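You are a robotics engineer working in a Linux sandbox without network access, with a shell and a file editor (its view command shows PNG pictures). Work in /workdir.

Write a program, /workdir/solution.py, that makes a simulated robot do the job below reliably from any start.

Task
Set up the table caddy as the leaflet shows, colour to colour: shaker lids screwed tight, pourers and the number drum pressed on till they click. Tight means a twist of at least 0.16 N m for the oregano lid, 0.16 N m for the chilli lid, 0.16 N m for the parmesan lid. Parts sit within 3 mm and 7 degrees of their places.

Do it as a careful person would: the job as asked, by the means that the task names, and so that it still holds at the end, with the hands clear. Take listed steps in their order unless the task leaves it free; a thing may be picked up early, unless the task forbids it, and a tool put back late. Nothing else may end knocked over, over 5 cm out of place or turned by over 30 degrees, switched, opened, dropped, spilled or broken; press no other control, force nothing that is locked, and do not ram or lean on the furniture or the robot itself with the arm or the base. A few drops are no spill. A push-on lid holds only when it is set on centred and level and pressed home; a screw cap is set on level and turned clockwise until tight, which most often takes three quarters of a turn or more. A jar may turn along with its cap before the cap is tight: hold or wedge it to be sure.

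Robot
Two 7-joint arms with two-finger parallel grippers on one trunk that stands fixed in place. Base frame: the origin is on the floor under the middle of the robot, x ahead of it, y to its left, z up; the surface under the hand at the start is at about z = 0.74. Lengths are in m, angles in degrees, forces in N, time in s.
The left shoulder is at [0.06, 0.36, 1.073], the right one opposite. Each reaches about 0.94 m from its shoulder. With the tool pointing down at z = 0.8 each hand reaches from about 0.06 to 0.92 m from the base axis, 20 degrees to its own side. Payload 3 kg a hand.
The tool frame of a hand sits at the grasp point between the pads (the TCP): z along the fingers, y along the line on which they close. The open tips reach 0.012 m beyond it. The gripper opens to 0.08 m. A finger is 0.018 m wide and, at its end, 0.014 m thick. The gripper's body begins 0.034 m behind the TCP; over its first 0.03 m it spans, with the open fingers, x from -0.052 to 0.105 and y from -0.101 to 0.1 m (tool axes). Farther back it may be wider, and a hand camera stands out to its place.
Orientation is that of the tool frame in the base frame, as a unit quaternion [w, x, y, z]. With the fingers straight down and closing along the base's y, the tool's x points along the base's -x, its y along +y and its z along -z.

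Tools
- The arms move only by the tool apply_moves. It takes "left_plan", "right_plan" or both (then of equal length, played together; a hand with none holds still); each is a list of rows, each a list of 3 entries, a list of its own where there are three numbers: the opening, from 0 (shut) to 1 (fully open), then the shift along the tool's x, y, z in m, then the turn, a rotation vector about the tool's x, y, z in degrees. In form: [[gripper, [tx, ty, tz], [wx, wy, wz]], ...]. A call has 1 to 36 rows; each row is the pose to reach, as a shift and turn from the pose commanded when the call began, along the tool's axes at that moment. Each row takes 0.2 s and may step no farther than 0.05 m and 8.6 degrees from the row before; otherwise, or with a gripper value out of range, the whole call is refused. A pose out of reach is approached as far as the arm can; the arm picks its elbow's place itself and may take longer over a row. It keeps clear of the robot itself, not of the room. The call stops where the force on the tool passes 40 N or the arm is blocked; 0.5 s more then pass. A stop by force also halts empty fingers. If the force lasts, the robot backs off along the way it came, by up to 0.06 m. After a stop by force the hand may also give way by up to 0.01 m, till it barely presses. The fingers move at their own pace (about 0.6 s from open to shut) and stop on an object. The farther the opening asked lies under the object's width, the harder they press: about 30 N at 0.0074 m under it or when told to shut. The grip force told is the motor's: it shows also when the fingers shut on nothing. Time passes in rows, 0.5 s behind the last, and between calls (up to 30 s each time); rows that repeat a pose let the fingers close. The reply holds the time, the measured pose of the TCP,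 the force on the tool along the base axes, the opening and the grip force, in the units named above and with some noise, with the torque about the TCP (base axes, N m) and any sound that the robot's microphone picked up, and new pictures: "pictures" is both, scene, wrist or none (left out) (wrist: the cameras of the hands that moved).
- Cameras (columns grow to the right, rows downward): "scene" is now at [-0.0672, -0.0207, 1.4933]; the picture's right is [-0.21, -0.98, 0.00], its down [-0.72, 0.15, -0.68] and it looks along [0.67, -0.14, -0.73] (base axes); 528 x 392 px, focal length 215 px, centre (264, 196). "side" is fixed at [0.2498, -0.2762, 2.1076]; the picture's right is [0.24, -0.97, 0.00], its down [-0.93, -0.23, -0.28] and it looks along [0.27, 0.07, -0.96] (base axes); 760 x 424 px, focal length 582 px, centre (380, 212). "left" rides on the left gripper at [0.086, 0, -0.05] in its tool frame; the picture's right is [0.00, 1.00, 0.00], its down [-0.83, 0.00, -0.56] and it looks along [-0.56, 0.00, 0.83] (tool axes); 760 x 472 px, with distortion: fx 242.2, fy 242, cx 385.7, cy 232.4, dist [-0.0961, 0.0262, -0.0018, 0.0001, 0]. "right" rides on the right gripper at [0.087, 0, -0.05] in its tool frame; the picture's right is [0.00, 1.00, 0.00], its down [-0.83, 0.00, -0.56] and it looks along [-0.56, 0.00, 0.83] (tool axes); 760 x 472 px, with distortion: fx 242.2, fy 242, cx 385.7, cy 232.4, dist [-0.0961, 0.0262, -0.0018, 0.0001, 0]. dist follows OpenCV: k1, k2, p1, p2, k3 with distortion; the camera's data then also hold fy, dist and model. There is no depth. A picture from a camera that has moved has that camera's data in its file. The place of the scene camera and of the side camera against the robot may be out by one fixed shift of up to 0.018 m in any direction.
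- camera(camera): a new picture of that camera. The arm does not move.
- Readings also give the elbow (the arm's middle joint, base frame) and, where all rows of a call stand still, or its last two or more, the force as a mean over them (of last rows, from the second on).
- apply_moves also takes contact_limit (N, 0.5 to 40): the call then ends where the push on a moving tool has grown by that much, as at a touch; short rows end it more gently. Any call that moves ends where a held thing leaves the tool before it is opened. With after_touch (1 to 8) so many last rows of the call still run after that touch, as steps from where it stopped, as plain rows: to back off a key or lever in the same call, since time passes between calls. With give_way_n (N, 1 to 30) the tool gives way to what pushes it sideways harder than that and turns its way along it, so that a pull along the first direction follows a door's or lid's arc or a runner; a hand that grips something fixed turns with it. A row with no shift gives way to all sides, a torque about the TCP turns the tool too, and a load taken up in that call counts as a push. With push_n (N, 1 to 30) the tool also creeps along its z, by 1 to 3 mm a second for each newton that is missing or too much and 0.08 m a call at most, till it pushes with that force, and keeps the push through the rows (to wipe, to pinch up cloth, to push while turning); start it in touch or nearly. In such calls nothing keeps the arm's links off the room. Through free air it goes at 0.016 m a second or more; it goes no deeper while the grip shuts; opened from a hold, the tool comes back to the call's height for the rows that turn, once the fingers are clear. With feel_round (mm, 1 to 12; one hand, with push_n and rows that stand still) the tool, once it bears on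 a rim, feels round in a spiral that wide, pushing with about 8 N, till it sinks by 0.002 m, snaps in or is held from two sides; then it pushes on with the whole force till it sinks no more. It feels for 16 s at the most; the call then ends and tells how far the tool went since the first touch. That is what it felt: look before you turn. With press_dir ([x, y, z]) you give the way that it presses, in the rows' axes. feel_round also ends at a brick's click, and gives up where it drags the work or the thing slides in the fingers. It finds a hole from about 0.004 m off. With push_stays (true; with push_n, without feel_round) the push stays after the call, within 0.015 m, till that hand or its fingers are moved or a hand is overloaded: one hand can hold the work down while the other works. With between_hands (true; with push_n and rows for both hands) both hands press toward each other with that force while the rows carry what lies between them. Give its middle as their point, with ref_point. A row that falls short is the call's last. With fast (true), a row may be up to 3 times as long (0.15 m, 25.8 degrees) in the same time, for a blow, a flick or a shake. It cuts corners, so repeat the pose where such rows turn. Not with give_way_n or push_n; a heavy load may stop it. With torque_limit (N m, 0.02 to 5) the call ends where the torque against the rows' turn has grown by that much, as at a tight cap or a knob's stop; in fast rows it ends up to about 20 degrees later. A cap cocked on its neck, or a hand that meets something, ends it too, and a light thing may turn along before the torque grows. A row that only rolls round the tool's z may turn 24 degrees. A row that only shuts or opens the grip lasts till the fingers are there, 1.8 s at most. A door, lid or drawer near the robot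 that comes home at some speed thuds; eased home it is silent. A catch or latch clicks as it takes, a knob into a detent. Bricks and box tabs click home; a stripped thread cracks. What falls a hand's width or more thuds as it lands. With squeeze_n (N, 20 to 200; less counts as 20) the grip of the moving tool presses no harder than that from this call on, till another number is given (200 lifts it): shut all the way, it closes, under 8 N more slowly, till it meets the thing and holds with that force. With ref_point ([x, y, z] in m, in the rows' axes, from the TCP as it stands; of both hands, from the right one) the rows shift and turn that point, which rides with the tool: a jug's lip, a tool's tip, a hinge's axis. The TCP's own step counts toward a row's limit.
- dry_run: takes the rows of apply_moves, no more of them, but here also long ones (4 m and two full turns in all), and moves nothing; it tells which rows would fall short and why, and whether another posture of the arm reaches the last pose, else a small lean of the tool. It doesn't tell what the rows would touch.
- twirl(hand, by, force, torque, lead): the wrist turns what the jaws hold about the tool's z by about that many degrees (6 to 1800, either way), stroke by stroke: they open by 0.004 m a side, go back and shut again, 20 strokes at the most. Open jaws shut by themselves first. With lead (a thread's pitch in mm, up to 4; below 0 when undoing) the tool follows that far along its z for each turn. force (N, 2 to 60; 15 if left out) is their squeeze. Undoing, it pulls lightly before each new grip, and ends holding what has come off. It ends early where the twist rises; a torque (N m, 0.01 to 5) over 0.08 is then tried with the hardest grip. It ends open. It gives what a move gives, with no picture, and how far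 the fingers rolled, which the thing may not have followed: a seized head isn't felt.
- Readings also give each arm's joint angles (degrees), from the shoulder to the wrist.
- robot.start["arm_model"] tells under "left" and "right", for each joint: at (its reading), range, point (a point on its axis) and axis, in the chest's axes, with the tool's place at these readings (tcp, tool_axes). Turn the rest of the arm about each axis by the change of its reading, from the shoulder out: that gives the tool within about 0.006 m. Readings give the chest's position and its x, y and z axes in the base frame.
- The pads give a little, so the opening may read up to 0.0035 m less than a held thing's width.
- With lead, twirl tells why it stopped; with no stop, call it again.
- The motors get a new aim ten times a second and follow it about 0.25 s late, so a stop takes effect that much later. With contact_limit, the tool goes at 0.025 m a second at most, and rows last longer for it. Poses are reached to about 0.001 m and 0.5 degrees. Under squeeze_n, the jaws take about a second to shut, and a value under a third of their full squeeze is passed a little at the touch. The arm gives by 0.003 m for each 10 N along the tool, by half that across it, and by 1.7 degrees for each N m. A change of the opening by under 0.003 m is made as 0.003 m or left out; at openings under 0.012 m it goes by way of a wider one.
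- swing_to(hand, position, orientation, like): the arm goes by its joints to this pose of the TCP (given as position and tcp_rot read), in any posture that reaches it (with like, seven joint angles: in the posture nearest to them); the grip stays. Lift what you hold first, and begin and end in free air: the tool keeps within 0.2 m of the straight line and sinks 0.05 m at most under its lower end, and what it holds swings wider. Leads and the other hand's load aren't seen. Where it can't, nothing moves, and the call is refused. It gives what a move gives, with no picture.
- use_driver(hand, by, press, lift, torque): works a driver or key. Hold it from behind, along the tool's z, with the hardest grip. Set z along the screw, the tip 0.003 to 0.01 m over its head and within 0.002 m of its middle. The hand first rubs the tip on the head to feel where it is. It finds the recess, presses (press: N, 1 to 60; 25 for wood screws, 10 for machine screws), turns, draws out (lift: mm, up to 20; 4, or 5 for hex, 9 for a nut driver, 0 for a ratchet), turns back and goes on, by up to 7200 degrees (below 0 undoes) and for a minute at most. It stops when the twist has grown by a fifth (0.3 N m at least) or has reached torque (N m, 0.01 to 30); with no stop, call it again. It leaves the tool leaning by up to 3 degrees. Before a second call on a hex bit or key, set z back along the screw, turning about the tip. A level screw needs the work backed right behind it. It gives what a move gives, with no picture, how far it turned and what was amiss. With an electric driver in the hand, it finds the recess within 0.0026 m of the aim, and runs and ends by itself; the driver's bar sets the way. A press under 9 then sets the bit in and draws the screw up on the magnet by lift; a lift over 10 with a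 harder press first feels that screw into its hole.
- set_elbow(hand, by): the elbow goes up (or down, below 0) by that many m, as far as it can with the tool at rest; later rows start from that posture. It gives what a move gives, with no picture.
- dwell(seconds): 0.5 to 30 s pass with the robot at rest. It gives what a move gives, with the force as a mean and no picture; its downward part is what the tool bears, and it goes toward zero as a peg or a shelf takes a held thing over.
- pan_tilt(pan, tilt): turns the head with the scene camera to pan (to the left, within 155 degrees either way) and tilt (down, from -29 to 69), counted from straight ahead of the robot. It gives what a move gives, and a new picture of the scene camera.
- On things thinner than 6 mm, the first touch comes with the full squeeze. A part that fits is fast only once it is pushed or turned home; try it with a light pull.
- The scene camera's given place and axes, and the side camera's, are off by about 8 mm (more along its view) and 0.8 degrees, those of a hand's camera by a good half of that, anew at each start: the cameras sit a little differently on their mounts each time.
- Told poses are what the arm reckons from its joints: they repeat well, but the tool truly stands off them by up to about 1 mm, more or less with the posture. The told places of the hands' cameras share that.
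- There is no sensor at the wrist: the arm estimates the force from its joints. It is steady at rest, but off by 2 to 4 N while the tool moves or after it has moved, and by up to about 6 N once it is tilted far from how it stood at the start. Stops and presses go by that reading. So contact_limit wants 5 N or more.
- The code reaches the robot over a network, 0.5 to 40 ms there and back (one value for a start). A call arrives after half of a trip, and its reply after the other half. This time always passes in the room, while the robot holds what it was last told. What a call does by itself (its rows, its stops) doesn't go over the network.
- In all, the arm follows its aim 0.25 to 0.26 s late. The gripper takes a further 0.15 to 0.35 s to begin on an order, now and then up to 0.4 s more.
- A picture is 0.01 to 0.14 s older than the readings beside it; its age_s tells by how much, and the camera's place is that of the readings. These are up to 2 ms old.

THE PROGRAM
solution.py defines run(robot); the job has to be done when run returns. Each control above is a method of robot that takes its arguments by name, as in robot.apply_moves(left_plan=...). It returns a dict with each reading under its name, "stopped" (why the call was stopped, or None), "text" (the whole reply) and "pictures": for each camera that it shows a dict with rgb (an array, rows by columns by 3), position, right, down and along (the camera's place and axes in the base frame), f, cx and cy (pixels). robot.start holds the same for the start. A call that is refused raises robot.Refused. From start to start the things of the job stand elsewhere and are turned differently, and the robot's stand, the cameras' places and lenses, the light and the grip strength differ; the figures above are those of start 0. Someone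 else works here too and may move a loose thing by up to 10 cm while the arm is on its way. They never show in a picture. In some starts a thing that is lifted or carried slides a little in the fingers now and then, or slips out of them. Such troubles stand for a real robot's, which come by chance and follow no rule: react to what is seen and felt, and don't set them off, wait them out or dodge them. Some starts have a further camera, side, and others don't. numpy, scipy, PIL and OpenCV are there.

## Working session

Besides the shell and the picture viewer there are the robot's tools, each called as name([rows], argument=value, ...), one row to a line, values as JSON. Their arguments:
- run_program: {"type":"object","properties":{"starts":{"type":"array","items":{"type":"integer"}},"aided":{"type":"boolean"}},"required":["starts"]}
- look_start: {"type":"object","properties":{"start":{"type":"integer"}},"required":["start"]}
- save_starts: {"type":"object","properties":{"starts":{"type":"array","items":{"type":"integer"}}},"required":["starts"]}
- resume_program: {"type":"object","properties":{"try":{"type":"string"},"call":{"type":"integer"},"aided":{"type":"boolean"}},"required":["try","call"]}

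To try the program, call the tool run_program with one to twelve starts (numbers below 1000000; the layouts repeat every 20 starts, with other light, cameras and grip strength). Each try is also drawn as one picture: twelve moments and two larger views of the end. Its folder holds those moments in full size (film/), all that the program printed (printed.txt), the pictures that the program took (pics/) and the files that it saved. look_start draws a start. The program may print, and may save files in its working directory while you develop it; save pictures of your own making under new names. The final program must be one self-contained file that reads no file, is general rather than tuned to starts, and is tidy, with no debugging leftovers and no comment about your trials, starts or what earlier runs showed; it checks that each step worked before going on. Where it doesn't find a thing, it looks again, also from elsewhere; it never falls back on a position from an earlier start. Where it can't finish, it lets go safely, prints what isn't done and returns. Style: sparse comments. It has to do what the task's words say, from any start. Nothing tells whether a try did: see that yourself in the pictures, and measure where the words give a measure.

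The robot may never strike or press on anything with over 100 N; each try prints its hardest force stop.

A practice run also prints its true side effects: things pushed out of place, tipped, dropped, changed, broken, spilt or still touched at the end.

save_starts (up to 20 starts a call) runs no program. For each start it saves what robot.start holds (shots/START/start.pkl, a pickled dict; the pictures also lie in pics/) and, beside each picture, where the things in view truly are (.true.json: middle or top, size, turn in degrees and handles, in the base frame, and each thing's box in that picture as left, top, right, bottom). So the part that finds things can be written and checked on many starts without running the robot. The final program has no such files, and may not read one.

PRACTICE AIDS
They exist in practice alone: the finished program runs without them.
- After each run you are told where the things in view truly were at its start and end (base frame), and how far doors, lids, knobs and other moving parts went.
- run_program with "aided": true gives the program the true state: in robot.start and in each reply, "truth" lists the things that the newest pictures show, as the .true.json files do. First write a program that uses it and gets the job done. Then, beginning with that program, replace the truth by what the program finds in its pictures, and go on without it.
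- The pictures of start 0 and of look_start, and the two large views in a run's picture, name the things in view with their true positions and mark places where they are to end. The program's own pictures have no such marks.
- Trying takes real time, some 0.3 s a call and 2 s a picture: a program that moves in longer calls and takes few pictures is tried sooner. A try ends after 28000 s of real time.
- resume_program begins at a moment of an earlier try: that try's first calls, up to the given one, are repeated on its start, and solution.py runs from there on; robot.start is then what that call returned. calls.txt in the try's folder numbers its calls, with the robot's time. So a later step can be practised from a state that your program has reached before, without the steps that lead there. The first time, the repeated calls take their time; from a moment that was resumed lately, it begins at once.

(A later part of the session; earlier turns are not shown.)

run_program(starts=[0,4,7,13,17], aided=true)

```text
start 0: the program ran to its end; ended at 283 s after 222 calls; force stops 0; side effects: caddy oil top is still touched; picture: runs/014_start0/film.png
truly, at the start (base frame, m): table caddy middle [0.584, -0.182, 0.753], turned -99.0 degrees; oil cruet middle [0.568, 0.109, 0.805], turned 157.0 degrees; vinegar cruet middle [0.794, -0.301, 0.805], turned -23.0 degrees; oregano shaker middle [0.685, 0.039, 0.778], turned -34.0 degrees; chilli shaker middle [0.765, 0.007, 0.778], turned 69.0 degrees; parmesan shaker middle [0.434, 0.059, 0.778], turned -84.0 degrees; toothpick dispenser middle [0.749, -0.122, 0.776], turned -136.0 degrees; napkin bundle middle [0.456, -0.531, 0.782], turned -94.0 degrees; number post middle [0.437, -0.089,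 0.75], turned 86.0 degrees; oil pourer middle [0.681, 0.172, 0.755], turned 168.0 degrees; vinegar pourer middle [0.389, -0.374, 0.755], turned -28.0 degrees; oregano lid middle [0.565, -0.465, 0.748], turned 34.0 degrees; chilli lid middle [0.811, -0.468, 0.748], turned -29.0 degrees; parmesan lid middle [0.427, -0.21, 0.748], turned -134.0 degrees; number drum middle [0.441, 0.19, 0.76], turned 125.0 degrees
truly, at the end (base frame, m): table caddy middle [0.585, -0.182, 0.753], turned -99.0 degrees; oil cruet middle [0.648, -0.088, 0.837], turned 140.0 degrees; vinegar cruet middle [0.618, -0.286, 0.813], turned -22.0 degrees; oregano shaker middle [0.685, 0.039, 0.778], turned -34.0 degrees; chilli shaker middle [0.765, 0.007, 0.778], turned 69.0 degrees; parmesan shaker middle [0.434, 0.059, 0.778], turned -84.0 degrees; toothpick dispenser middle [0.749, -0.122, 0.776], turned -136.0 degrees; napkin bundle middle [0.456, -0.531, 0.782], turned -94.0 degrees; number post middle [0.437, -0.089, 0.75], turned 86.0 degrees; oil pourer middle [0.649, -0.089, 0.915], turned 82.0 degrees; vinegar pourer middle [0.389, -0.374, 0.755], turned -28.0 degrees; oregano lid middle [0.565, -0.465, 0.748], turned 34.0 degrees; chilli lid middle [0.811, -0.468, 0.748], turned -29.0 degrees; parmesan lid middle [0.427, -0.21, 0.748], turned -134.0 degrees; number drum middle [0.441, 0.19, 0.76], turned 125.0 degrees; leaflet middle [0.935, -0.03, 0.873], turned -85.0 degrees
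  0.1 -0.2] [-0.3 -0.8  0.1] tilt 0.0/0
[197 252s]    cruet 0.00/88 moved [0. 0. 0.] [  0.8   0.  -10.9] tilt 0.0/0
[199 255s]   lower h=2.8 stop dev [ 0.2 -1.2] F [-1.7 -0.9  2.5] true off x -0.8 y 1.1 z 0.891 tilt 1
[201 260s]   press False [-6.   0.9 23.6] [0.65, -0.094, 0.891] est [-0.   0.  -0.3] tilt 0.4/1
[203 260s]    load 0.24/33 [-0.5  0.1 -1.1 -0.   0.3  0. ] [-0.2 -0.6 -0.3] tilt 0.1/1
[203 260s]    load 0.24/33 [-0.5  0.1 -1.1 -0.   0.3  0. ] [-0.2 -0.6 -0.3] tilt 0.1/1
[203 260s]    caddy 0.97/193 moved [ 0.2 -0.2  0.3] [-0.1 -0.9  0.4] tilt 0.0/0
[203 260s]    cruet 0.18/88 moved [ 0.7 -0.1  0. ] [ -0.3   0.8 -11.6] tilt 0.0/1
[205 264s]   lower h=2.4 stop dev [-0.4 -0.5] F [-0.3 -0.2  2. ] true off x 0.1 y 1.0 z 0.891 tilt 1
[207 268s]   press False [-4.5  1.  23.4] [0.65, -0.092, 0.891] est [-0.4 -0.9 -0.6] tilt 0.4/1
[209 269s]    load 0.24/33 [-0.5  0.1 -1.1  0.   0.3  0. ] [-0.6 -0.9 -0.9] tilt 0.0/1
[209 269s]    load 0.24/33 [-0.5  0.  -1.1  0.   0.2  0. ] [-0.6 -0.9 -0.9] tilt 0.0/1
[209 269s]    caddy 0.97/201 moved [ 0.   0.1 -0. ] [-0.1 -0.8  0.4] tilt 0.0/0
[209 269s]    cruet 0.22/88 moved [0.1 0.4 0. ] [ -0.8   0.3 -12.6] tilt 0.0/1
[211 271s]   lower h=19.9 stop dev [-0.1 -0.5] F [-1.  -1.   1.9] true off x 0.1 y 1.0 z 0.909 tilt 1
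[213 272s]    load 0.24/33 [-0.5  0.1 -1.1 -0.   0.2 -0. ] [-0.8 -0.2 -0.2] tilt 0.1/1
[213 272s]    load 0.06/33 [ 1.  -0.   2.7 -0.  -0.   0. ] [-0.8 -0.2 -0.2] tilt 0.1/1
[213 272s]    caddy 0.91/212 moved [-0.   0.3 -0.1] [-0.1 -0.5  0.3] tilt 0.0/0
[213 272s]    cruet 0.16/62 moved [-0.4  0.2  0. ] [  1.6  -0.6 -22.7] tilt 0.0/1
[215 275s]   lower h=2.2 stop dev [ 0.3 -0.3] F [-1.8  0.2  2.6] true off x 0.0 y 0.0 z 0.891 tilt 1
[217 279s]   press False [-3.5  1.9 23.6] [0.649, -0.095, 0.891] est [-0.7  0.  -0.5] tilt 0.5/1
[219 280s]    load 0.21/33 [-0.6  0.1 -1.1  0.   0.6  0. ] [-0.2 -0.2 -0.4] tilt 0.1/1
[219 280s]    load 0.24/33 [-0.6  0.1 -1.1  0.   0.6  0. ] [-0.2 -0.2 -0.4] tilt 0.1/1
[219 280s]    caddy 0.96/199 moved [ 0.1 -0.5  0.1] [-0.  -1.   0.4] tilt 0.0/0
[219 280s]    cruet 0.09/86 moved [-0.5  0.2  0. ] [  0.6   2.  -11.6] tilt 0.0/1
[221 282s]   lower h=20.0 stop dev [ 0.4 -0.4] F [ 0.1 -2.5 -0.2] true off x -0.8 y 1.1 z 0.909 tilt 1
oil pourer: it won't go in
Stopped: stuck
Not done: oil pourer, vinegar pourer, napkin bundle, number post, number drum, chilli shaker, parmesan shaker, oregano shaker, chilli lid, parmesan lid, oregano lid, toothpick dispenser
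[222 283s] cpu 8

start 4: the program ran to its end; ended at 270 s after 217 calls; force stops 0; side effects: caddy oil top is still touched; picture: runs/014_start4/film.png
truly, at the start (base frame, m): table caddy middle [0.589, -0.005, 0.753], turned 93.0 degrees; oil cruet middle [0.585, 0.243, 0.805], turned -132.0 degrees; vinegar cruet middle [0.457, -0.401, 0.805], turned 163.0 degrees; oregano shaker middle [0.406, 0.064, 0.778], turned -74.0 degrees; chilli shaker middle [0.392, 0.137, 0.778], turned 161.0 degrees; parmesan shaker middle [0.397, 0.212, 0.778], turned -14.0 degrees; toothpick dispenser middle [0.701, -0.332, 0.776], turned 164.0 degrees; napkin bundle middle [0.527, -0.504, 0.782], turned -22.0 degrees; number post middle [0.358, -0.068, 0.75], turned 106.0 degrees; oil pourer middle [0.496, 0.19, 0.755], turned 59.0 degrees; vinegar pourer middle [0.574, -0.352, 0.755], turned -41.0 degrees; oregano lid middle [0.371, -0.224, 0.748], turned -71.0 degrees; chilli lid middle [0.455, -0.277, 0.748], turned -35.0 degrees; parmesan lid middle [0.371, -0.348, 0.748], turned -2.0 degrees; number drum middle [0.296, 0.209, 0.76], turned -32.0 degrees; leaflet middle [0.85, -0.075, 0.873], turned -82.0 degrees
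truly, at the end (base frame, m): table caddy middle [0.592, -0.003, 0.753], turned 94.0 degrees; oil cruet middle [0.552, -0.098, 0.837], turned -158.0 degrees; vinegar cruet middle [0.537, 0.092, 0.813], turned 176.0 degrees; oregano shaker middle [0.406, 0.064, 0.778], turned -74.0 degrees; chilli shaker middle [0.392, 0.137, 0.778], turned 161.0 degrees; parmesan shaker middle [0.397, 0.212, 0.778], turned -14.0 degrees; toothpick dispenser middle [0.701, -0.332, 0.776], turned 164.0 degrees; napkin bundle middle [0.527, -0.504, 0.782], turned -22.0 degrees; number post middle [0.358, -0.068, 0.75], turned 106.0 degrees; oil pourer middle [0.553, -0.094, 0.915], turned 83.0 degrees; vinegar pourer middle [0.574, -0.352, 0.755], turned -41.0 degrees; oregano lid middle [0.371, -0.224, 0.748], turned -71.0 degrees; chilli lid middle [0.455, -0.277, 0.748], turned -35.0 degrees; parmesan lid middle [0.371, -0.348, 0.748], turned -2.0 degrees; number drum middle [0.296, 0.209, 0.76], turned -32.0 degrees; leaflet middle [0.85, -0.075, 0.873], turned -82.0 degrees
ress False [-2.5 -2.6 23.5] [0.553, -0.096, 0.892] est [-0.  -5.5  0.5] tilt 0.2/4
[192 248s]    load 0.79/33 [-0.6  0.  -0.2 -0.   0.2 -0. ] [-0.1 -5.9  1.1] tilt 0.2/4
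[192 248s]    caddy 0.96/141 moved [0.1 0.4 0.2] [ 5.9 -0.5  1.7] tilt 0.0/0
[192 248s]    cruet 0.24/90 moved [0.4 0.  0. ] [ 1.8 -2.5 -8.5] tilt 0.0/4
[194 250s]   lower h=18.6 stop dev [ 0.7 -0.2] F [ 0.4 -0.4 -2.4] true off x 5.1 y 0.3 z 0.907 tilt 4
[196 251s]    load 0.79/33 [-0.7  0.  -0.2 -0.   0.3 -0. ] [-0.3 -5.4  0.2] tilt 0.3/4
[196 251s]    caddy 0.99/123 moved [ 0.2 -0.4  0. ] [ 6.1 -0.8  1.5] tilt 0.0/0
[196 251s]    cruet 0.09/90 moved [-0. -0.  0.] [  3.7   0.1 -22.5] tilt 0.0/4
[198 253s]   lower h=19.7 stop dev [-0.1 -0.3] F [-0.1 -0.3 -2.1] true off x 5.1 y 0.3 z 0.908 tilt 4
[200 254s]    load 0.82/33 [-0.7  0.  -0.1  0.   0.2  0. ] [ 0.2 -5.3  0.8] tilt 0.1/4
[200 254s]    caddy 0.99/123 moved [ 0.   0.2 -0.1] [ 6.1 -0.7  1.4] tilt 0.0/0
[200 254s]    cruet 0.07/90 moved [-0.1 -0.   0. ] [ -0.4   1.3 -21.6] tilt 0.0/4
[202 256s]   lower h=19.1 stop dev [ 0.1 -0.1] F [ 0.4  0.7 -3.7] true off x 6.2 y 1.2 z 0.908 tilt 4
[204 256s]    load 0.79/33 [-0.7  0.  -0.2 -0.   0.3  0. ] [-0.2 -6.2  0.2] tilt 0.1/4
[204 256s]    caddy 0.98/125 moved [0.  0.  0.1] [ 6.2 -0.6  1.5] tilt 0.0/0
[204 256s]    cruet 0.09/92 moved [ 0. -0.  0.] [ -1.2  -0.7 -22.5] tilt 0.0/4
[206 259s]   lower h=3.2 stop dev [0.9 0.1] F [ 0.7 -0.5 -3.8] true off x 5.1 y 0.3 z 0.892 tilt 4
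[208 264s]   press False [-2.4 -3.  23.6] [0.553, -0.098, 0.892] est [-0.3 -5.4  0.3] tilt 0.3/3
[210 265s]    load 0.82/34 [-0.8  0.1 -0.3 -0.  -0.4 -0. ] [-0.5 -5.8  0.3] tilt 0.2/3
[210 265s]    caddy 0.97/133 moved [-0.3  0.2 -0. ] [ 5.9 -0.4  1.5] tilt 0.0/0
[210 265s]    cruet 0.30/90 moved [0.5 0.1 0. ] [ 2.9 -2.3 -8.5] tilt 0.0/3
[212 267s]   lower h=17.5 stop dev [0.6 0.9] F [ 0.5 -1.1 -3.2] true off x 4.1 y 0.5 z 0.907 tilt 3
[214 268s]    load 0.82/34 [-0.7  0.1 -0.5 -0.  -0.4 -0. ] [ 0.2 -4.9  0.2] tilt 0.1/3
[214 268s]    caddy 0.99/121 moved [ 0.2 -0.1  0.1] [ 6.1 -0.5  1.6] tilt 0.0/0
[214 268s]    cruet 0.07/90 moved [0.  0.1 0. ] [  1.7   0.5 -23.5] tilt 0.0/3
[216 269s]   lower h=19.6 stop dev [-0.2 -0.4] F [ 0.2 -1.  -2.1] true off x 4.1 y 0.5 z 0.909 tilt 3
oil pourer: it won't go in
Stopped: stuck
Not done: oil pourer, vinegar pourer, napkin bundle, number post, number drum, chilli shaker, parmesan shaker, oregano shaker, chilli lid, parmesan lid, oregano lid, toothpick dispenser
[217 270s] cpu 10

start 7: the program ran to its end; ended at 282 s after 231 calls; force stops 0; side effects: caddy oil top is still touched; picture: runs/014_start7/film.png
truly, at the start (base frame, m): table caddy middle [0.666, -0.04, 0.753], turned -90.0 degrees; oil cruet middle [0.671, 0.193, 0.805], turned 138.0 degrees; vinegar cruet middle [0.819, -0.145, 0.805], turned -149.0 degrees; oregano shaker middle [0.783, 0.349, 0.778], turned -129.0 degrees; chilli shaker middle [0.584, 0.231, 0.778], turned 132.0 degrees; parmesan shaker middle [0.572, 0.142, 0.778], turned 19.0 degrees; toothpick dispenser middle [0.525, -0.195, 0.776], turned 87.0 degrees; napkin bundle middle [0.782, -0.284, 0.782], turned -49.0 degrees; number post middle [0.535, -0.025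, 0.75], turned 107.0 degrees; oil pourer middle [0.641, 0.356, 0.755], turned 89.0 degrees; vinegar pourer middle [0.476, -0.264, 0.755], turned 103.0 degrees; oregano lid middle [0.585, -0.401, 0.748], turned 13.0 degrees; chilli lid middle [0.413, 0.024, 0.748], turned 95.0 degrees; parmesan lid middle [0.682, -0.263, 0.748], turned 175.0 degrees; number drum middle [0.485, 0.253, 0.76], turned -16.0 degrees
truly, at the end (base frame, m): table caddy middle [0.671, -0.04, 0.753], turned -91.0 degrees; oil cruet middle [0.721, 0.06, 0.836], turned 128.0 degrees; vinegar cruet middle [0.718, -0.138, 0.813], turned -151.0 degrees; oregano shaker middle [0.783, 0.349, 0.778], turned -129.0 degrees; chilli shaker middle [0.584, 0.231, 0.778], turned 132.0 degrees; parmesan shaker middle [0.572, 0.142, 0.778], turned 19.0 degrees; toothpick dispenser middle [0.525, -0.195, 0.776], turned 87.0 degrees; napkin bundle middle [0.782, -0.284, 0.782], turned -49.0 degrees; number post middle [0.535, -0.025, 0.75], turned 107.0 degrees; oil pourer middle [0.721, 0.061, 0.914], turned 91.0 degrees; vinegar pourer middle [0.476, -0.264, 0.755], turned 103.0 degrees; oregano lid middle [0.585, -0.401, 0.748], turned 13.0 degrees; chilli lid middle [0.413, 0.024, 0.748], turned 95.0 degrees; parmesan lid middle [0.682, -0.263, 0.748], turned 175.0 degrees; number drum middle [0.485, 0.253, 0.76], turned -16.0 degrees; leaflet middle [0.995, -0.029, 0.873], turned -93.0 degrees
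.  -0.1 -0.  -0.4  0. ] [ 0.  -1.   0.3] tilt 0.2/0
[210 262s]    load 0.03/30 [-3.5 -0.   2.1 -0.   0.2 -0. ] [ 0.  -1.   0.3] tilt 0.2/0
[210 262s]    caddy 1.00/229 moved [ 0.1 -0.1  0. ] [ 0.8 -0.1 -0.1] tilt 0.0/0
[210 262s]    cruet 0.22/90 moved [-0.6 -0.2  0. ] [ 0.5 -0.6 -9.1] tilt 0.0/0
[212 264s]   lower h=20.1 stop dev [-0.1  0.6] F [-3.2 -0.2 -2.3] true off x -0.0 y 1.0 z 0.908 tilt 1
[214 265s]    load 0.50/32 [-0.2 -0.  -0.  -0.  -0.3 -0. ] [-0.3 -1.9 -0.3] tilt 0.3/0
[214 265s]    load 0.48/33 [-0.  -0.  -0.1 -0.  -0.3 -0. ] [-0.3 -1.9 -0.3] tilt 0.3/0
[214 265s]    caddy 0.98/210 moved [ 0.3 -0.1 -0.1] [ 1.1 -0.2 -0.2] tilt 0.0/0
[214 265s]    cruet 0.02/90 moved [-0.1 -0.   0. ] [ -1.6  -1.6 -23.2] tilt 0.0/0
[216 267s]   lower h=21.3 stop dev [0.4 0.8] F [-1.1  0.2  0.9] true off x -0.0 y 1.0 z 0.909 tilt 0
[218 268s]    load 0.50/32 [-0.1 -0.  -0.  -0.  -0.4  0. ] [-0.7 -1.   0.3] tilt 0.3/0
[218 268s]    load 0.07/30 [-3.5 -0.   2.2  0.   0.3  0. ] [-0.7 -1.   0.3] tilt 0.3/0
[218 268s]    caddy 0.99/219 moved [-0.2  0.1 -0.1] [ 1.  -0.1 -0.3] tilt 0.0/0
[218 268s]    cruet 0.06/90 moved [-0.1 -0.1  0. ] [ -1.8  -2.5 -22.3] tilt 0.0/0
[220 271s]   lower h=3.6 stop dev [0.6 0.2] F [-0.9 -0.5  0.5] true off x 0.0 y -0.0 z 0.891 tilt 0
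[222 275s]   press False [-6.  -1.  23.5] [0.721, 0.059, 0.891] est [-0.6 -1.4  0.2] tilt 0.3/0
[224 276s]    load 0.50/32 [-0.2 -0.   0.  -0.  -0.6  0. ] [-0.4 -1.7  0.2] tilt 0.3/0
[224 276s]    load 0.37/35 [ -5.9  -0.   -0.    0.  -19.    0. ] [-0.4 -1.7  0.2] tilt 0.3/0
[224 276s]    caddy 0.99/239 moved [-0.1  0.3  0. ] [ 0.8 -0.8 -0.3] tilt 0.0/0
[224 276s]    cruet 0.11/90 moved [-0.8  0.1  0. ] [ 0.4 -2.1 -9.3] tilt 0.0/0
[226 278s]   lower h=20.3 stop dev [0.5 0.3] F [-0.7  1.  -2.4] true off x -0.0 y 1.0 z 0.908 tilt 0
[228 279s]    load 0.50/32 [-0.1 -0.  -0.  -0.  -0.5 -0. ] [-0.2 -1.3 -0.3] tilt 0.2/0
[228 279s]    load 0.34/35 [ -6.    0.    0.1   0.  -18.6   0. ] [-0.2 -1.3 -0.3] tilt 0.2/0
[228 279s]    caddy 1.00/210 moved [ 0.7 -0.4  0.3] [ 0.5 -0.3  0. ] tilt 0.0/0
[228 279s]    cruet 0.04/90 moved [-0.1 -0.1  0. ] [  0.9   0.2 -22. ] tilt 0.0/0
[230 281s]   lower h=20.0 stop dev [-0.8 -0.2] F [-1.7 -0.6 -3.7] true off x 1.0 y 0.0 z 0.908 tilt 1
oil pourer: it won't go in
Stopped: stuck
Not done: oil pourer, vinegar pourer, napkin bundle, number post, number drum, chilli shaker, parmesan shaker, oregano shaker, chilli lid, parmesan lid, oregano lid, toothpick dispenser
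[231 282s] cpu 11

start 13: the program ran to its end; ended at 293 s after 225 calls; force stops 0; side effects: caddy oil top is still touched; picture: runs/014_start13/film.png
truly, at the start (base frame, m): table caddy middle [0.595, -0.018, 0.753], turned -163.0 degrees; oil cruet middle [0.578, 0.208, 0.805], turned -126.0 degrees; vinegar cruet middle [0.354, -0.31, 0.805], turned -106.0 degrees; oregano shaker middle [0.397, 0.33, 0.778], turned 83.0 degrees; chilli shaker middle [0.554, 0.368, 0.778], turned 66.0 degrees; parmesan shaker middle [0.481, 0.203, 0.778], turned 79.0 degrees; toothpick dispenser middle [0.398, -0.057, 0.776], turned 77.0 degrees; napkin bundle middle [0.47, -0.252, 0.782], turned -30.0 degrees; number post middle [0.405, 0.071, 0.75], turned 91.0 degrees; oil pourer middle [0.666, 0.167, 0.755], turned -128.0 degrees; vinegar pourer middle [0.732, -0.219, 0.755], turned 145.0 degrees; oregano lid middle [0.485, -0.437, 0.748], turned -57.0 degrees; chilli lid middle [0.625, -0.264, 0.748], turned 178.0 degrees; parmesan lid middle [0.378, -0.17, 0.748], turned 175.0 degrees; number drum middle [0.347, 0.145, 0.76], turned -125.0 degrees; leaflet middle [0.895, -0.038, 0.873], turned -91.0 degrees
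truly, at the end (base frame, m): table caddy middle [0.595, -0.017, 0.753], turned -162.0 degrees; oil cruet middle [0.703, -0.032, 0.823], turned -150.0 degrees; vinegar cruet middle [0.515, -0.092, 0.813], turned -78.0 degrees; oregano shaker middle [0.397, 0.33, 0.778], turned 83.0 degrees; chilli shaker middle [0.554, 0.368, 0.778], turned 66.0 degrees; parmesan shaker middle [0.481, 0.203, 0.778], turned 79.0 degrees; toothpick dispenser middle [0.398, -0.057, 0.776], turned 77.0 degrees; napkin bundle middle [0.47, -0.252, 0.782], turned -30.0 degrees; number post middle [0.405, 0.071, 0.75], turned 91.0 degrees; oil pourer middle [0.704, -0.031, 0.901], turned 76.0 degrees; vinegar pourer middle [0.732, -0.219, 0.755], turned 145.0 degrees; oregano lid middle [0.485, -0.437, 0.748], turned -57.0 degrees; chilli lid middle [0.625, -0.264, 0.748], turned 178.0 degrees; parmesan lid middle [0.378, -0.17, 0.748], turned 175.0 degrees; number drum middle [0.347, 0.145, 0.76], turned -125.0 degrees; leaflet middle [0.895, -0.038, 0.873], turned -91.0 degrees
 3.3   0.1 -22.1] tilt 0.0/1
[200 260s]   lower h=4.0 stop dev [-0.9  0.3] F [-0.7  0.4  1.3] true off x -0.7 y 1.2 z 0.891 tilt 1
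[202 264s]   press False [-4.9  2.4 23.4] [0.705, -0.035, 0.891] est [-0.7 -0.5  1. ] tilt 0.2/0
[204 265s]    load 0.50/32 [-0.8 -0.   0.   0.   0.6 -0. ] [-0.8 -0.6  0.6] tilt 0.1/1
[204 265s]    load 0.50/32 [-0.8 -0.   0.   0.   0.6 -0. ] [-0.8 -0.6  0.6] tilt 0.1/1
[204 265s]    caddy 0.99/151 moved [-0.1 -0.1  0.1] [ 0.2 -0.4 -0. ] tilt 0.0/0
[204 265s]    cruet 0.18/88 moved [-0.3  0.   0. ] [-0.3  0.1 -9. ] tilt 0.0/1
[206 268s]   lower h=4.1 stop dev [ 0.6 -0.7] F [-0.4  1.1  1.2] true off x -0.7 y 1.2 z 0.891 tilt 1
[208 272s]   press False [-6.4  3.5 23.8] [0.706, -0.035, 0.891] est [ 0.  -0.4  1.1] tilt 0.2/1
[210 273s]    load 0.50/32 [-0.7 -0.  -0.   0.   0.4  0. ] [-0.6  0.1  0.4] tilt 0.1/1
[210 273s]    load 0.50/32 [-0.7 -0.  -0.   0.   0.4 -0. ] [-0.6  0.1  0.4] tilt 0.1/1
[210 273s]    caddy 1.00/149 moved [0.3 0.  0. ] [-0.5 -0.4  0. ] tilt 0.0/0
[210 273s]    cruet 0.07/88 moved [ 0.4 -0.3  0. ] [ -1.3  -1.2 -11. ] tilt 0.0/1
[212 276s]   lower h=3.8 stop dev [ 0.4 -0.2] F [-0.6  0.2  1. ] true off x 1.0 y -0.2 z 0.891 tilt 0
[214 281s]   press False [-5.1  2.7 23.6] [0.703, -0.034, 0.891] est [-0.2 -0.1  0.7] tilt 0.8/0
[216 282s]    load 0.50/32 [-0.8 -0.  -0.   0.   0.6 -0. ] [-0.7 -0.3  0.4] tilt 0.5/0
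[216 282s]    load 0.50/32 [-0.8 -0.  -0.   0.   0.6 -0. ] [-0.7 -0.3  0.4] tilt 0.5/0
[216 282s]    caddy 0.99/154 moved [-0.3  0.5  0.1] [ 0.2 -0.9  0.1] tilt 0.0/0
[216 282s]    cruet 0.19/88 moved [-0.5  0.3  0. ] [ 0.5 -0.9 -9.9] tilt 0.0/0
[218 284s]   lower h=20.0 stop dev [0.9 0.6] F [ 0.2  2.7 -0.7] true off x -0.7 y 1.2 z 0.907 tilt 1
[220 284s]    load 0.50/32 [-0.9 -0.   0.  -0.   0.7 -0. ] [-0.6  0.1  0.3] tilt 0.3/1
[220 284s]    load 0.50/32 [-0.9 -0.   0.   0.   0.7 -0. ] [-0.6  0.1  0.3] tilt 0.3/1
[220 284s]    caddy 1.00/146 moved [0.  0.1 0.1] [ 0.2 -0.7  0.2] tilt 0.0/0
[220 284s]    cruet 0.07/72 moved [-0.4  0.2  0. ] [  0.6   2.2 -21.8] tilt 0.0/1
[222 288s]   lower h=3.9 stop dev [ 0.5 -1.1] F [0.5 1.2 1.6] true off x 0.5 y 1.9 z 0.891 tilt 1
[224 292s]   press False [-3.9  1.4 23.4] [0.704, -0.032, 0.891] est [ 0.2 -0.5  0.9] tilt 0.2/1
oil pourer: it won't go in
Stopped: stuck
Not done: oil pourer, vinegar pourer, napkin bundle, number post, number drum, chilli shaker, parmesan shaker, oregano shaker, chilli lid, parmesan lid, oregano lid, toothpick dispenser
[225 293s] cpu 10

start 17: the program ran to its end; ended at 301 s after 232 calls; force stops 0; side effects: caddy oil is still touched; caddy oil top is still touched; picture: runs/014_start17/film.png
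truly, at the start (base frame, m): table caddy middle [0.567, -0.004, 0.753], turned -89.0 degrees; oil cruet middle [0.374, 0.181, 0.805], turned 171.0 degrees; vinegar cruet middle [0.506, -0.287, 0.805], turned 72.0 degrees; oregano shaker middle [0.658, 0.226, 0.778], turned -39.0 degrees; chilli shaker middle [0.489, 0.279, 0.778], turned -77.0 degrees; parmesan shaker middle [0.354, 0.25, 0.778], turned -93.0 degrees; toothpick dispenser middle [0.458, -0.183, 0.776], turned 10.0 degrees; napkin bundle middle [0.717, -0.156, 0.782], turned 81.0 degrees; number post middle [0.395, 0.049, 0.75], turned 88.0 degrees; oil pourer middle [0.707, 0.1, 0.755], turned -36.0 degrees; vinegar pourer middle [0.482, -0.384, 0.755], turned 133.0 degrees; oregano lid middle [0.658, -0.296, 0.748], turned 89.0 degrees; chilli lid middle [0.361, -0.244, 0.748], turned -44.0 degrees; parmesan lid middle [0.376, -0.098, 0.748], turned 17.0 degrees; number drum middle [0.622, 0.342, 0.76], turned 177.0 degrees
truly, at the end (base frame, m): table caddy middle [0.569, -0.006, 0.753], turned -90.0 degrees; oil cruet middle [0.619, 0.092, 0.838], turned 151.0 degrees; vinegar cruet middle [0.618, -0.104, 0.813], turned 82.0 degrees; oregano shaker middle [0.658, 0.226, 0.778], turned -39.0 degrees; chilli shaker middle [0.489, 0.279, 0.778], turned -77.0 degrees; parmesan shaker middle [0.354, 0.25, 0.778], turned -93.0 degrees; toothpick dispenser middle [0.458, -0.183, 0.776], turned 10.0 degrees; napkin bundle middle [0.717, -0.156, 0.782], turned 81.0 degrees; number post middle [0.395, 0.049, 0.75], turned 88.0 degrees; oil pourer middle [0.618, 0.092, 0.916], turned 41.0 degrees; vinegar pourer middle [0.482, -0.384, 0.755], turned 133.0 degrees; oregano lid middle [0.658, -0.296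, 0.748], turned 89.0 degrees; chilli lid middle [0.361, -0.244, 0.748], turned -44.0 degrees; parmesan lid middle [0.376, -0.098, 0.748], turned 17.0 degrees; number drum middle [0.622, 0.342, 0.76], turned 177.0 degrees; leaflet middle [0.902, -0.108, 0.873], turned -84.0 degrees
s]   press False [-3.6  2.8 23.5] [0.618, 0.089, 0.909] est [  1.5   0.9 -13.2] tilt 0.8/0
[209 269s]    load 0.03/31 [-0.2 -0.  -0.4 -0.   0.  -0. ] [  1.4   1.8 -13. ] tilt 0.4/0
[209 269s]    load 0.32/34 [ 1.5  0.1  3.2 -0.  -0.  -0. ] [  1.4   1.8 -13. ] tilt 0.4/0
[209 269s]    caddy 0.89/63 moved [ 0.1 -0.1 -0.1] [ 1.  -0.6  0.2] tilt 0.0/0
[209 269s]    cruet 0.00/53 moved [-0. -0.  0.] [  1.    2.7 -24.8] tilt 0.0/0
[211 272s]   lower h=7.8 stop dev [0.6 0.1] F [-0.9 -2.2 -1.4] true off x -1.4 y 0.1 z 0.909 tilt 1
[213 276s]   press False [-4.7  2.  23.7] [0.619, 0.09, 0.909] est [  1.9   1.1 -13.3] tilt 0.2/1
[215 277s]    load 0.03/31 [-0.1  0.  -0.4 -0.  -0.  -0. ] [  1.2   0.7 -13.1] tilt 0.2/1
[215 277s]    load 0.38/34 [ 1.4  0.1  3.2 -0.   0.2 -0. ] [  1.2   0.7 -13.1] tilt 0.2/1
[215 277s]    caddy 0.89/65 moved [ 0.1 -0.4  0.2] [ 1.1 -1.   0.4] tilt 0.0/0
[215 277s]    cruet 0.02/55 moved [-0.2  0.1  0. ] [ -1.1   1.5 -24.6] tilt 0.0/1
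[217 280s]   lower h=-2.9 free dev [-0.5 -0.2] F [-0.1 -3.7 -4.1] true off x 0.0 y 0.0 z 0.899 tilt 1
[219 284s]   press False [-2.3 -1.3 21.7] [0.617, 0.092, 0.891] est [  1.6   1.  -13.2] tilt 0.5/0
[221 285s]    load 0.03/31 [ 0.2 -0.   0.4 -0.  -0.   0. ] [  1.2   1.  -13. ] tilt 0.2/1
[221 285s]    load 0.35/34 [ 1.6  0.2  3.2 -0.  -0.2 -0. ] [  1.2   1.  -13. ] tilt 0.2/1
[221 285s]    caddy 0.83/65 moved [-0.2  0.3 -0.1] [ 1.  -0.8  0.3] tilt 0.0/0
[221 285s]    cruet 0.00/55 moved [-0.1  0.1  0. ] [  0.9  -1.3 -24.7] tilt 0.0/1
[223 288s]   lower h=7.6 stop dev [ 0.9 -0.2] F [ 0.4 -2.8 -2.2] true off x -1.4 y 0.1 z 0.909 tilt 1
[225 292s]   press False [-1.5  2.9 23.3] [0.616, 0.089, 0.909] est [  1.7   1.2 -13.2] tilt 0.5/0
[227 293s]    load 0.03/31 [ 0.2 -0.   0.7 -0.   0.   0. ] [  1.1   0.8 -12.9] tilt 0.2/1
[227 293s]    load 0.32/34 [ 1.7  0.1  3.2  0.  -0.3  0. ] [  1.1   0.8 -12.9] tilt 0.2/1
[227 293s]    caddy 0.84/64 moved [ 0.3 -0.5 -0.1] [ 1.2 -1.3  0.2] tilt 0.0/0
[227 293s]    cruet 0.04/52 moved [-0.1  0.1  0. ] [  3.2   3.1 -24.8] tilt 0.0/1
[229 296s]   lower h=7.5 stop dev [-0.2  0.2] F [-0.6 -3.2 -2.1] true off x -0.8 y -0.7 z 0.909 tilt 1
[231 300s]   press False [-5.5 -0.9 23.4] [0.619, 0.092, 0.909] est [  1.3   0.8 -13.5] tilt 0.2/1
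oil pourer: it won't go in
Stopped: stuck
Not done: oil pourer, vinegar pourer, napkin bundle, number post, number drum, chilli shaker, parmesan shaker, oregano shaker, chilli lid, parmesan lid, oregano lid, toothpick dispenser
[232 301s] cpu 10
```

```bash
cd /workdir; head -52 runs/014_start0/printed.txt | cut -c1-330; grep -h ' > ' runs/014*/printed.txt | cut -c1-250 | sed 's/^[^>]*>//' | sed 's/[0-9.]\+/#/g' | sort | uniq -c
```

```text
[28 37s] survey taca [ 0.3 -0.4  0. ]; le [ 1.2  3.6 -0.5]; nabu [0.6 0.1 0.5]; orli [ 0.7 -0.5  0. ]; chli [0.2 0.3 0. ]; pali [-0.4 -0.1  0. ]; oicr [-1.  -0.3 -0. ]; vicr [-1.2  1.1 -0. ]; orsh [-1. -0.  0.]; chsh [-0.8  1.2  0. ]; pash [-0.8 -0.3  0. ]; oipo [-0.9  1.7  0. ]; vipo [ 0.3 -0.5  0. ]; nupo [-0.2 -0.2  0. ]; nud
[28 37s] ===== oil cruet
[28 37s]  pick oil cruet right cost 0.6 lean 10>10 head 60>42
[38 56s]   closed w=0.0215 [-0.  -0.7 -0.2] tilt 0.0/0
[39 56s]   grasp [-0.  -0.9 -0.3] tilt 0.0/0 seen 0.83/86 [-1.1 -0.   1.6  0.   0.7 -0. ]
[42 59s]    load 0.65/86 [-0.3 -0.   0.2  0.   0.2  0. ] [-0.4 -0.1 -0.6] tilt 0.2/0
[42 59s]    load 0.66/86 [-0.4  0.   0.3  0.   0.3  0. ] [-0.4 -0.1 -0.6] tilt 0.2/0
[42 59s]    caddy 0.95/209 moved [ 0.3 -0.3 -0.3] [ 0.5 -0.7 -0.3] tilt 0.0/0
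[44 60s]    load 0.66/86 [ 0.  -0.  -0.1 -0.  -0.  -0. ] [-0.5 -0.1  0.2] tilt 0.2/0
[44 60s]    caddy 0.95/399 moved [-0.3 -0.1 -0.1] [ 0.2 -0.8 -0.4] tilt 0.0/0
[46 64s]   lower h=0.4 stop dev [0.5 0.2] F [-1.4  1.3 -1.1] true off x -0.7 y 0.4 z 0.813 tilt 0
[48 66s]   released
[48 66s] ===== vinegar cruet
[48 66s]  pick vinegar cruet right cost 0.6 lean 10>10 head 20>22
[57 76s]   closed w=0.0218 [-0.9 -0.2 -0.2] tilt 0.0/0
[58 76s]   grasp [-0.8 -0.3 -0.2] tilt 0.2/0 seen 0.73/86 [-0.8  0.1  1.2  0.   0.5  0. ]
[61 79s]    load 0.73/86 [-0.2  0.   0.2  0.   0.2 -0. ] [-0.2 -0.9 -0.7] tilt 0.4/0
[61 79s]    caddy 0.93/401 moved [-0.6 -0.2  0.1] [-0.4 -1.  -0.3] tilt 0.0/0
[63 80s]    load 0.76/86 [-0.4  0.   0.6 -0.   0.2 -0. ] [-0.1 -0.  -0.2] tilt 0.2/0
[63 80s]    caddy 0.89/785 moved [ 0.1  0.1 -0. ] [-0.3 -0.9 -0.3] tilt 0.0/0
[65 83s]   lower h=0.1 stop dev [-0.3  0.1] F [-2.1  0.7 -0.2] true off x -1.0 y -0.1 z 0.813 tilt 0
[67 85s]   released
[67 85s] ===== oil pourer
[67 85s]  pick oil pourer left cost 2.3 lean -25>65 head 161>-98
[77 100s]   closed w=0.0292 [-0.8  0.1 -0.1] tilt 90.0/90
[78 100s]   grasp [-0.6  0.6 -0.2] tilt 90.0/90 seen 1.00/32 [-0.8  0.1  1.  -0.  -2.   0. ]
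[81 104s]    load 0.79/33 [-0.7 -0.   0.4 -0.   1.4  0. ] [ 0.7 -0.9  1.4] tilt 0.3/1
[81 104s]    load 0.79/33 [-0.7 -0.   0.4 -0.   1.4  0. ] [ 0.7 -0.9  1.4] tilt 0.3/1
[81 104s]    caddy 1.00/161 moved [-0.  -0.2  0.3] [-0.4 -1.1  0. ] tilt 0.0/0
[83 106s]    load 0.58/33 [-0.2 -0.   0.1  0.   0.1  0. ] [-0.2 -1.6  1.5] tilt 0.1/1
[83 106s]    load 0.58/33 [-0.2 -0.   0.1  0.   0.1  0. ] [-0.2 -1.6  1.5] tilt 0.1/1
[83 106s]    caddy 0.99/359 moved [0.1 0.5 0.1] [-0.3 -0.7  0.1] tilt 0.0/0
[83 106s]    cruet 0.90/58 moved [1.1 1.  0. ] [-0.3  0.2  0.1] tilt 0.0/0
[85 108s]   lower h=5.9 stop dev [ 0.1 -0.6] F [-0.6 -1.2  3.9] true off x 1.0 y -0.1 z 0.892 tilt 1
[86 110s]    > apply_moves heard: snap
[87 113s]   press False [-2.6 -0.8 25.6] [0.648, -0.092, 0.891] est [-0.6 -1.   1.1] tilt 0.6/0
[89 114s]    load 0.28/32 [-0.4  0.  -0.2 -0.  -0.1  0. ] [-0.7 -1.3  1.6] tilt 0.0/0
[89 114s]    load 0.28/32 [-0.4  0.  -0.2 -0.  -0.1  0. ] [-0.7 -1.3  1.6] tilt 0.0/0
[89 114s]    caddy 0.96/208 moved [-0.2 -0.4  0.3] [-0.5 -1.1  0.4] tilt 0.0/0
[89 114s]    cruet 0.22/88 moved [-0.8  0.6  0. ] [-0.1 -0.7 -8.6] tilt 0.0/0
[91 116s]   lower h=3.9 stop dev [ 0.7 -0.1] F [ 1.  -2.1  1.6] true off x 0.1 y 1.0 z 0.891 tilt 0
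[93 121s]   press False [-2.7 -0.5 23.7] [0.648, -0.092, 0.891] est [-0.8 -1.3  1. ] tilt 0.6/0
[95 122s]    load 0.24/33 [-0.1  0.  -0.4 -0.   0.  -0. ] [-0.1 -1.   0.5] tilt 0.0/0
[95 122s]    load 0.15/33 [ 1.2  0.   2.8 -0.  -0.2  0. ] [-0.1 -1.   0.5] tilt 0.0/0
[95 122s]    caddy 0.96/212 moved [ 0.5 -0.1 -0.1] [ 0.  -1.2  0.3] tilt 0.0/0
[95 122s]    cruet 0.20/88 moved [-0.8  0.3  0. ] [ -0.6  -0.1 -10.7] tilt 0.0/0
[97 125s]   lower h=4.0 stop dev [-0.1 -0.5] F [-0.4 -2.   2.6] true off x 0.1 y 1.0 z 0.891 tilt 1
[99 129s]   press False [-4.9 -0.3 23.9] [0.648, -0.092, 0.891] est [-0.5 -0.5  0.9] tilt 0.6/0
[101 130s]    load 0.24/33 [-0.1  0.  -0.4  0.   0.   0. ] [-0.7 -1.4  1. ] tilt 0.1/1
[101 130s]    load 0.24/33 [-0.1  0.  -0.4  0.   0.   0. ] [-0.7 -1.4  1. ] tilt 0.1/1
[101 130s]    caddy 0.95/211 moved [-0.1  0.3 -0. ] [-0.1 -0.9  0.2] tilt 0.0/0
[101 130s]    cruet 0.20/88 moved [-0.6  0.5  0. ] [ -0.5  -0.7 -10.8] tilt 0.0/1
      5  apply_moves heard: snap
```

```bash
cd /workdir; for s in 4 7 13 17; do echo "--- $s"; grep -E 'survey|HUNT|pick|closed|grasp|lower|press' runs/014_start$s/printed.txt | head -19 | cut -c1-420; done
```

```text
--- 4
[30 38s] survey taca [-0.8 -1.7  0. ]; le [-1.5 -0.7 -0.5]; nabu [-1.9  1.4  0.5]; orli [-0.4  1.   0. ]; chli [-0.9  1.   0. ]; pali [-0.7  0.4  0. ]; oicr [ 2.7 -2.8 -0. ]; vicr [-0.6  1.1 -0. ]; orsh [-0.8 -0.4  0. ]; chsh [ 0.1 -0.4  0. ]; pash [2.6 2.7 0. ]; oipo [2.5 0.8 0. ]; vipo [-1.6  0.3 -0. ]; nupo [-0.9  2.3  0. ]; nudr [-2.5  2.7  0. ]; todi [-1.4 -0.6  0. ]
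[30 38s]  pick oil cruet left cost 0.6 lean 10>10 head 10>-18
[38 52s]   closed w=0.0215 [0.1 0.5 0.1] tilt 0.0/1
[39 52s]   grasp [0.1 1.7 0.1] tilt 0.0/1 seen 0.83/88 [-1.2  0.1  0.4 -0.   0.9  0. ]
[46 61s]   lower h=1.3 stop dev [-0.2 -0.5] F [ 0.2 -0.1 -1.8] true off x -0.0 y -0.7 z 0.813 tilt 1
[48 63s]  pick vinegar cruet right cost 1.0 lean 20>20 head 130>142
[58 78s]   closed w=0.0214 [ 0.   0.  -0.3] tilt 0.0/0
[59 78s]   grasp [-0.2 -0.5 -0.4] tilt 0.2/0 seen 0.78/88 [-1.3  0.1  2.2  0.   0.8  0. ]
[66 86s]   lower h=1.3 stop dev [-0.  -0.1] F [-1.4  1.7 -2.5] true off x -0.4 y -0.5 z 0.813 tilt 0
[68 88s]  pick oil pourer left cost 4.3 lean -45>45 head 58>-97
[78 102s]   closed w=0.0292 [ 1.   0.9 -0.1] tilt 90.0/90
[79 102s]   grasp [ 0.9  1.1 -0.1] tilt 90.0/90 seen 0.56/32 [-0.9 -0.   0.8 -0.  -0.4  0. ]
[86 111s]   lower h=16.5 stop dev [-0.  -0.8] F [-0.1 -0.9 -2. ] true off x -0.5 y 4.1 z 0.904 tilt 1
[90 115s]   lower h=4.6 stop dev [ 0.  -0.1] F [ 0.8 -0.1  1.7] true off x -0.9 y 1.1 z 0.893 tilt 1
[92 119s]   press False [-5.8  1.7 25.3] [0.549, -0.107, 0.891] est [0.5 0.9 1.2] tilt 0.4/1
[96 122s]   lower h=21.0 stop dev [0.5 0.5] F [-0.1 -1.1 -4.4] true off x 2.0 y -0.3 z 0.908 tilt 1
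[100 126s]   lower h=4.2 stop dev [-0.2  0. ] F [ 0.1 -0.8 -2.5] true off x 2.0 y -0.3 z 0.892 tilt 2
[102 130s]   press False [-4.2 -1.3 23.6] [0.55, -0.105, 0.891] est [ 0.1 -1.2  2. ] tilt 0.5/0
[106 134s]   lower h=3.8 stop dev [-0.4 -0.5] F [-1.5 -0.7 -1.8] true off x 1.1 y 0.9 z 0.891 tilt 1
--- 7
[30 38s] HUNT chilli lid
[49 67s] survey taca [-0.8 -0.5  0. ]; le [ 2.5  2.8 -0.5]; nabu [-3.4 -1.2  0.5]; orli [0.6 0.2 0. ]; chli [178.1 204.    0. ]; pali [-1.7 -0.6  0. ]; oicr [ 0.5 -1.  -0. ]; vicr [-1.4 -0.7 -0. ]; orsh [ 0.9 -2.8  0. ]; chsh [-167.8 -204.7    0. ]; pash [1.  0.3 0. ]; oipo [ 1.6 -1.3 -0. ]; vipo [-1.3 -0.4  0. ]; nupo [-0.5  0.4  0. ]; nudr [-0.7 -1.2  0. ]; todi [ 0.7 -1.1  0. ]
[49 67s]  pick oil cruet left cost 0.6 lean 10>10 head -30>-40
[58 80s]   closed w=0.0215 [-0.5 -1.   0. ] tilt 0.0/0
[59 80s]   grasp [-0.   0.1  0.1] tilt 0.1/0 seen 0.78/88 [-1.2  0.1  0.6 -0.   1.  -0. ]
[66 87s]   lower h=0.4 stop dev [ 0.7 -0.1] F [-1.3  0.3 -1.3] true off x -0.8 y 0.6 z 0.813 tilt 0
[68 89s]  pick vinegar cruet right cost 0.7 lean 10>10 head 30>30
[78 103s]   closed w=0.0215 [-0.7 -0.7 -0.2] tilt 0.0/0
[79 103s]   grasp [-0.8 -1.2 -0.3] tilt 0.2/0 seen 0.69/88 [-2.1 -0.2  3.6 -0.   0.7 -0. ]
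[86 110s]   lower h=1.7 stop dev [0.1 0.1] F [ 2.4  0.7 -4.2] true off x -2.2 y -0.1 z 0.813 tilt 1
[88 112s]  pick oil pourer left cost 2.4 lean -35>55 head 87>-89
[98 127s]   closed w=0.0293 [-0.7 -1.4 -0.1] tilt 90.0/90
[99 127s]   grasp [-0.7 -1.1 -0.1] tilt 89.8/90 seen 1.00/32 [-1.8  0.2  0.6 -0.  -1.2 -0. ]
[106 137s]   lower h=4.7 stop dev [ 0.  -0.1] F [-1.8  0.2  0.5] true off x -0.0 y 1.0 z 0.892 tilt 0
[108 141s]   press False [-7.4  2.2 25.5] [0.716, 0.058, 0.891] est [ 0.1 -1.1  0.4] tilt 0.5/0
[112 145s]   lower h=3.4 stop dev [-0.  -0.1] F [-2.6  0.4 -0.5] true off x -1.0 y 1.0 z 0.891 tilt 0
[114 150s]   press False [-9.6  3.1 25.9] [0.716, 0.058, 0.891] est [ 0.4 -1.5  0.4] tilt 0.4/0
[118 153s]   lower h=3.6 stop dev [-0.2 -0.5] F [-0.3 -1.1  0.3] true off x 0.0 y -0.0 z 0.891 tilt 0
[120 158s]   press False [-8.1  1.7 25.8] [0.716, 0.059, 0.891] est [-0.  -1.7  0.1] tilt 0.2/0
--- 13
[30 40s] survey taca [-1.1 -1.9  0. ]; le [ 2.4  3.2 -0.5]; nabu [ 2.  -0.4  0.5]; orli [ 1.3 -1.3  0. ]; chli [0.6 0.3 0. ]; pali [ 0.3 -1.6  0. ]; oicr [-0.  -1.7 -0. ]; vicr [-1.7 -1.4 -0. ]; orsh [-2.5 -0.3  0. ]; chsh [ 0.2 -1.5  0. ]; pash [-1.6 -0.6  0. ]; oipo [-0.7 -1.1  0. ]; vipo [0.6 0.8 0. ]; nupo [-0.6 -0.7  0. ]; nudr [-1.  -0.8  0. ]; todi [-0.8 -1.9  0. ]
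[30 40s]  pick oil cruet right cost 0.7 lean 10>10 head 60>36
[40 61s]   closed w=0.0216 [-0.3  0.4  0. ] tilt 0.0/0
[41 61s]   grasp [ 0.1 -0.1 -0. ] tilt 0.1/0 seen 0.86/88 [-1.1  0.   1.   0.   0.8 -0. ]
[48 69s]   lower h=0.5 free dev [ 0.3 -0.2] F [-3.6 -1.7  4. ] true off x 0.2 y -0.8 z 0.813 tilt 0
[50 72s]  pick vinegar cruet left cost 1.2 lean 30>30 head -70>-43
[61 88s]   closed w=0.0216 [-0.5 -0.1 -0.3] tilt 0.0/0
[62 88s]   grasp [-1.1 -0.1 -0.2] tilt 0.1/0 seen 0.83/90 [-1.3 -0.   0.9  0.   1.3 -0. ]
[70 98s]   lower h=-0.6 free dev [ 0.2 -0.6] F [-0.9  1.7  5.8] true off x -0.1 y -0.5 z 0.813 tilt 1
[72 100s]  pick oil pourer left cost 2.1 lean -35>55 head -125>-103
[81 111s]   closed w=0.0292 [-1.  -2.1 -0.1] tilt 90.0/90
[82 111s]   grasp [-1.1 -2.2 -0.1] tilt 90.1/90 seen 1.00/32 [-0.6 -0.1  1.1  0.  -2.3 -0. ]
[90 121s]   lower h=5.3 stop dev [ 0.1 -0.4] F [0.1 0.5 2. ] true off x 0.0 y 0.0 z 0.892 tilt 0
[92 125s]   press False [-5.3  2.3 25.9] [0.704, -0.036, 0.891] est [ 0.1 -0.7  0.9] tilt 0.5/0
[96 129s]   lower h=4.2 stop dev [ 0.9 -0.6] F [ 0.2  1.7 -0.1] true off x -1.0 y 0.2 z 0.891 tilt 0
[98 133s]   press False [-5.   3.9 23.6] [0.704, -0.038, 0.891] est [0.1 0.1 1. ] tilt 0.4/0
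[102 137s]   lower h=4.0 stop dev [ 1.  -0.8] F [0.4 0.  0.8] true off x -0.7 y 1.2 z 0.891 tilt 1
[104 142s]   press False [-4.6  2.3 23.4] [0.705, -0.036, 0.891] est [-0.2  0.   0.9] tilt 0.5/1
[108 146s]   lower h=3.9 stop dev [ 0.7 -0. ] F [0.7 0.5 0.5] true off x 0.2 y 1.0 z 0.891 tilt 0
--- 17
[30 38s] HUNT number post
[33 49s] survey taca [-0.4 -0.1  0. ]; le [ 2.2  2.4 -0.5]; nabu [-0.3 -0.9  0.5]; orli [-1.2 -1.1  0. ]; chli [-0.4  0.4  0. ]; pali [-0.3  0.4  0. ]; oicr [ 0.8  0.5 -0. ]; vicr [-1.   0.3 -0. ]; orsh [ 1.1 -0.5  0. ]; chsh [1.5 1.2 0. ]; pash [-0.8  1.9  0. ]; oipo [-0.3 -1.9 -0. ]; vipo [-0.9  0.1  0. ]; nupo [-0.4 -0.3  0. ]; nudr [ 0.1 -0.5  0. ]; todi [-0.9  0.4  0. ]
[33 49s]  pick oil cruet right cost 0.6 lean 10>10 head 70>51
[41 58s]   closed w=0.0214 [ 0.  -0.8  0.1] tilt 0.0/0
[42 58s]   grasp [ 0.3 -0.9  0.1] tilt 0.0/0 seen 0.88/88 [-1.3  0.   1.2  0.   0.9 -0. ]
[49 65s]   lower h=0.3 free dev [0.1 0.3] F [ 1.5 -0.9  2.9] true off x -0.7 y 1.0 z 0.813 tilt 0
[51 67s]  pick vinegar cruet left cost 0.7 lean 10>10 head -70>-59
[62 83s]   closed w=0.0216 [-0.3  0.4  0. ] tilt 0.0/0
[63 83s]   grasp [-0.   0.7  0. ] tilt 0.1/0 seen 0.74/88 [-0.7  0.1  0.8 -0.   0.4 -0. ]
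[70 90s]   lower h=0.1 free dev [ 0.6 -0.2] F [-0.3 -0.9  3.4] true off x -0.0 y 0.3 z 0.813 tilt 0
[72 92s]  pick oil pourer left cost 3.6 lean -15>75 head -42>-139
[81 102s]   closed w=0.0293 [ 0.9 -0.  -0.3] tilt 90.0/90
[82 102s]   grasp [ 1.1  0.3 -0.4] tilt 90.0/90 seen 0.77/31 [-0.6  0.3  0.5 -0.  -3.1  0. ]
[89 112s]   lower h=16.7 stop dev [0.5 0.4] F [-1.  -1.3  0.3] true off x -0.4 y 3.6 z 0.904 tilt 0
[93 115s]   lower h=16.0 stop dev [-0.3  0.3] F [-2.4 -3.3 -1.3] true off x -1.2 y 2.9 z 0.903 tilt 0
[97 119s]   lower h=6.0 stop dev [-0.3  0.1] F [-0.5 -3.3 -1.1] true off x 0.8 y 0.7 z 0.892 tilt 0
[99 123s]   press False [-3.9  2.6 20.6] [0.614, 0.094, 0.891] est [  1.4   1.2 -12.4] tilt 0.4/0
[103 127s]   lower h=-2.9 free dev [-0.3 -0.8] F [-1.3 -2.5 -3.3] true off x -1.4 y 0.1 z 0.898 tilt 1
[105 132s]   press False [-2.5 -1.1 22.3] [0.613, 0.094, 0.891] est [  1.2   0.8 -12.5] tilt 0.4/0
```

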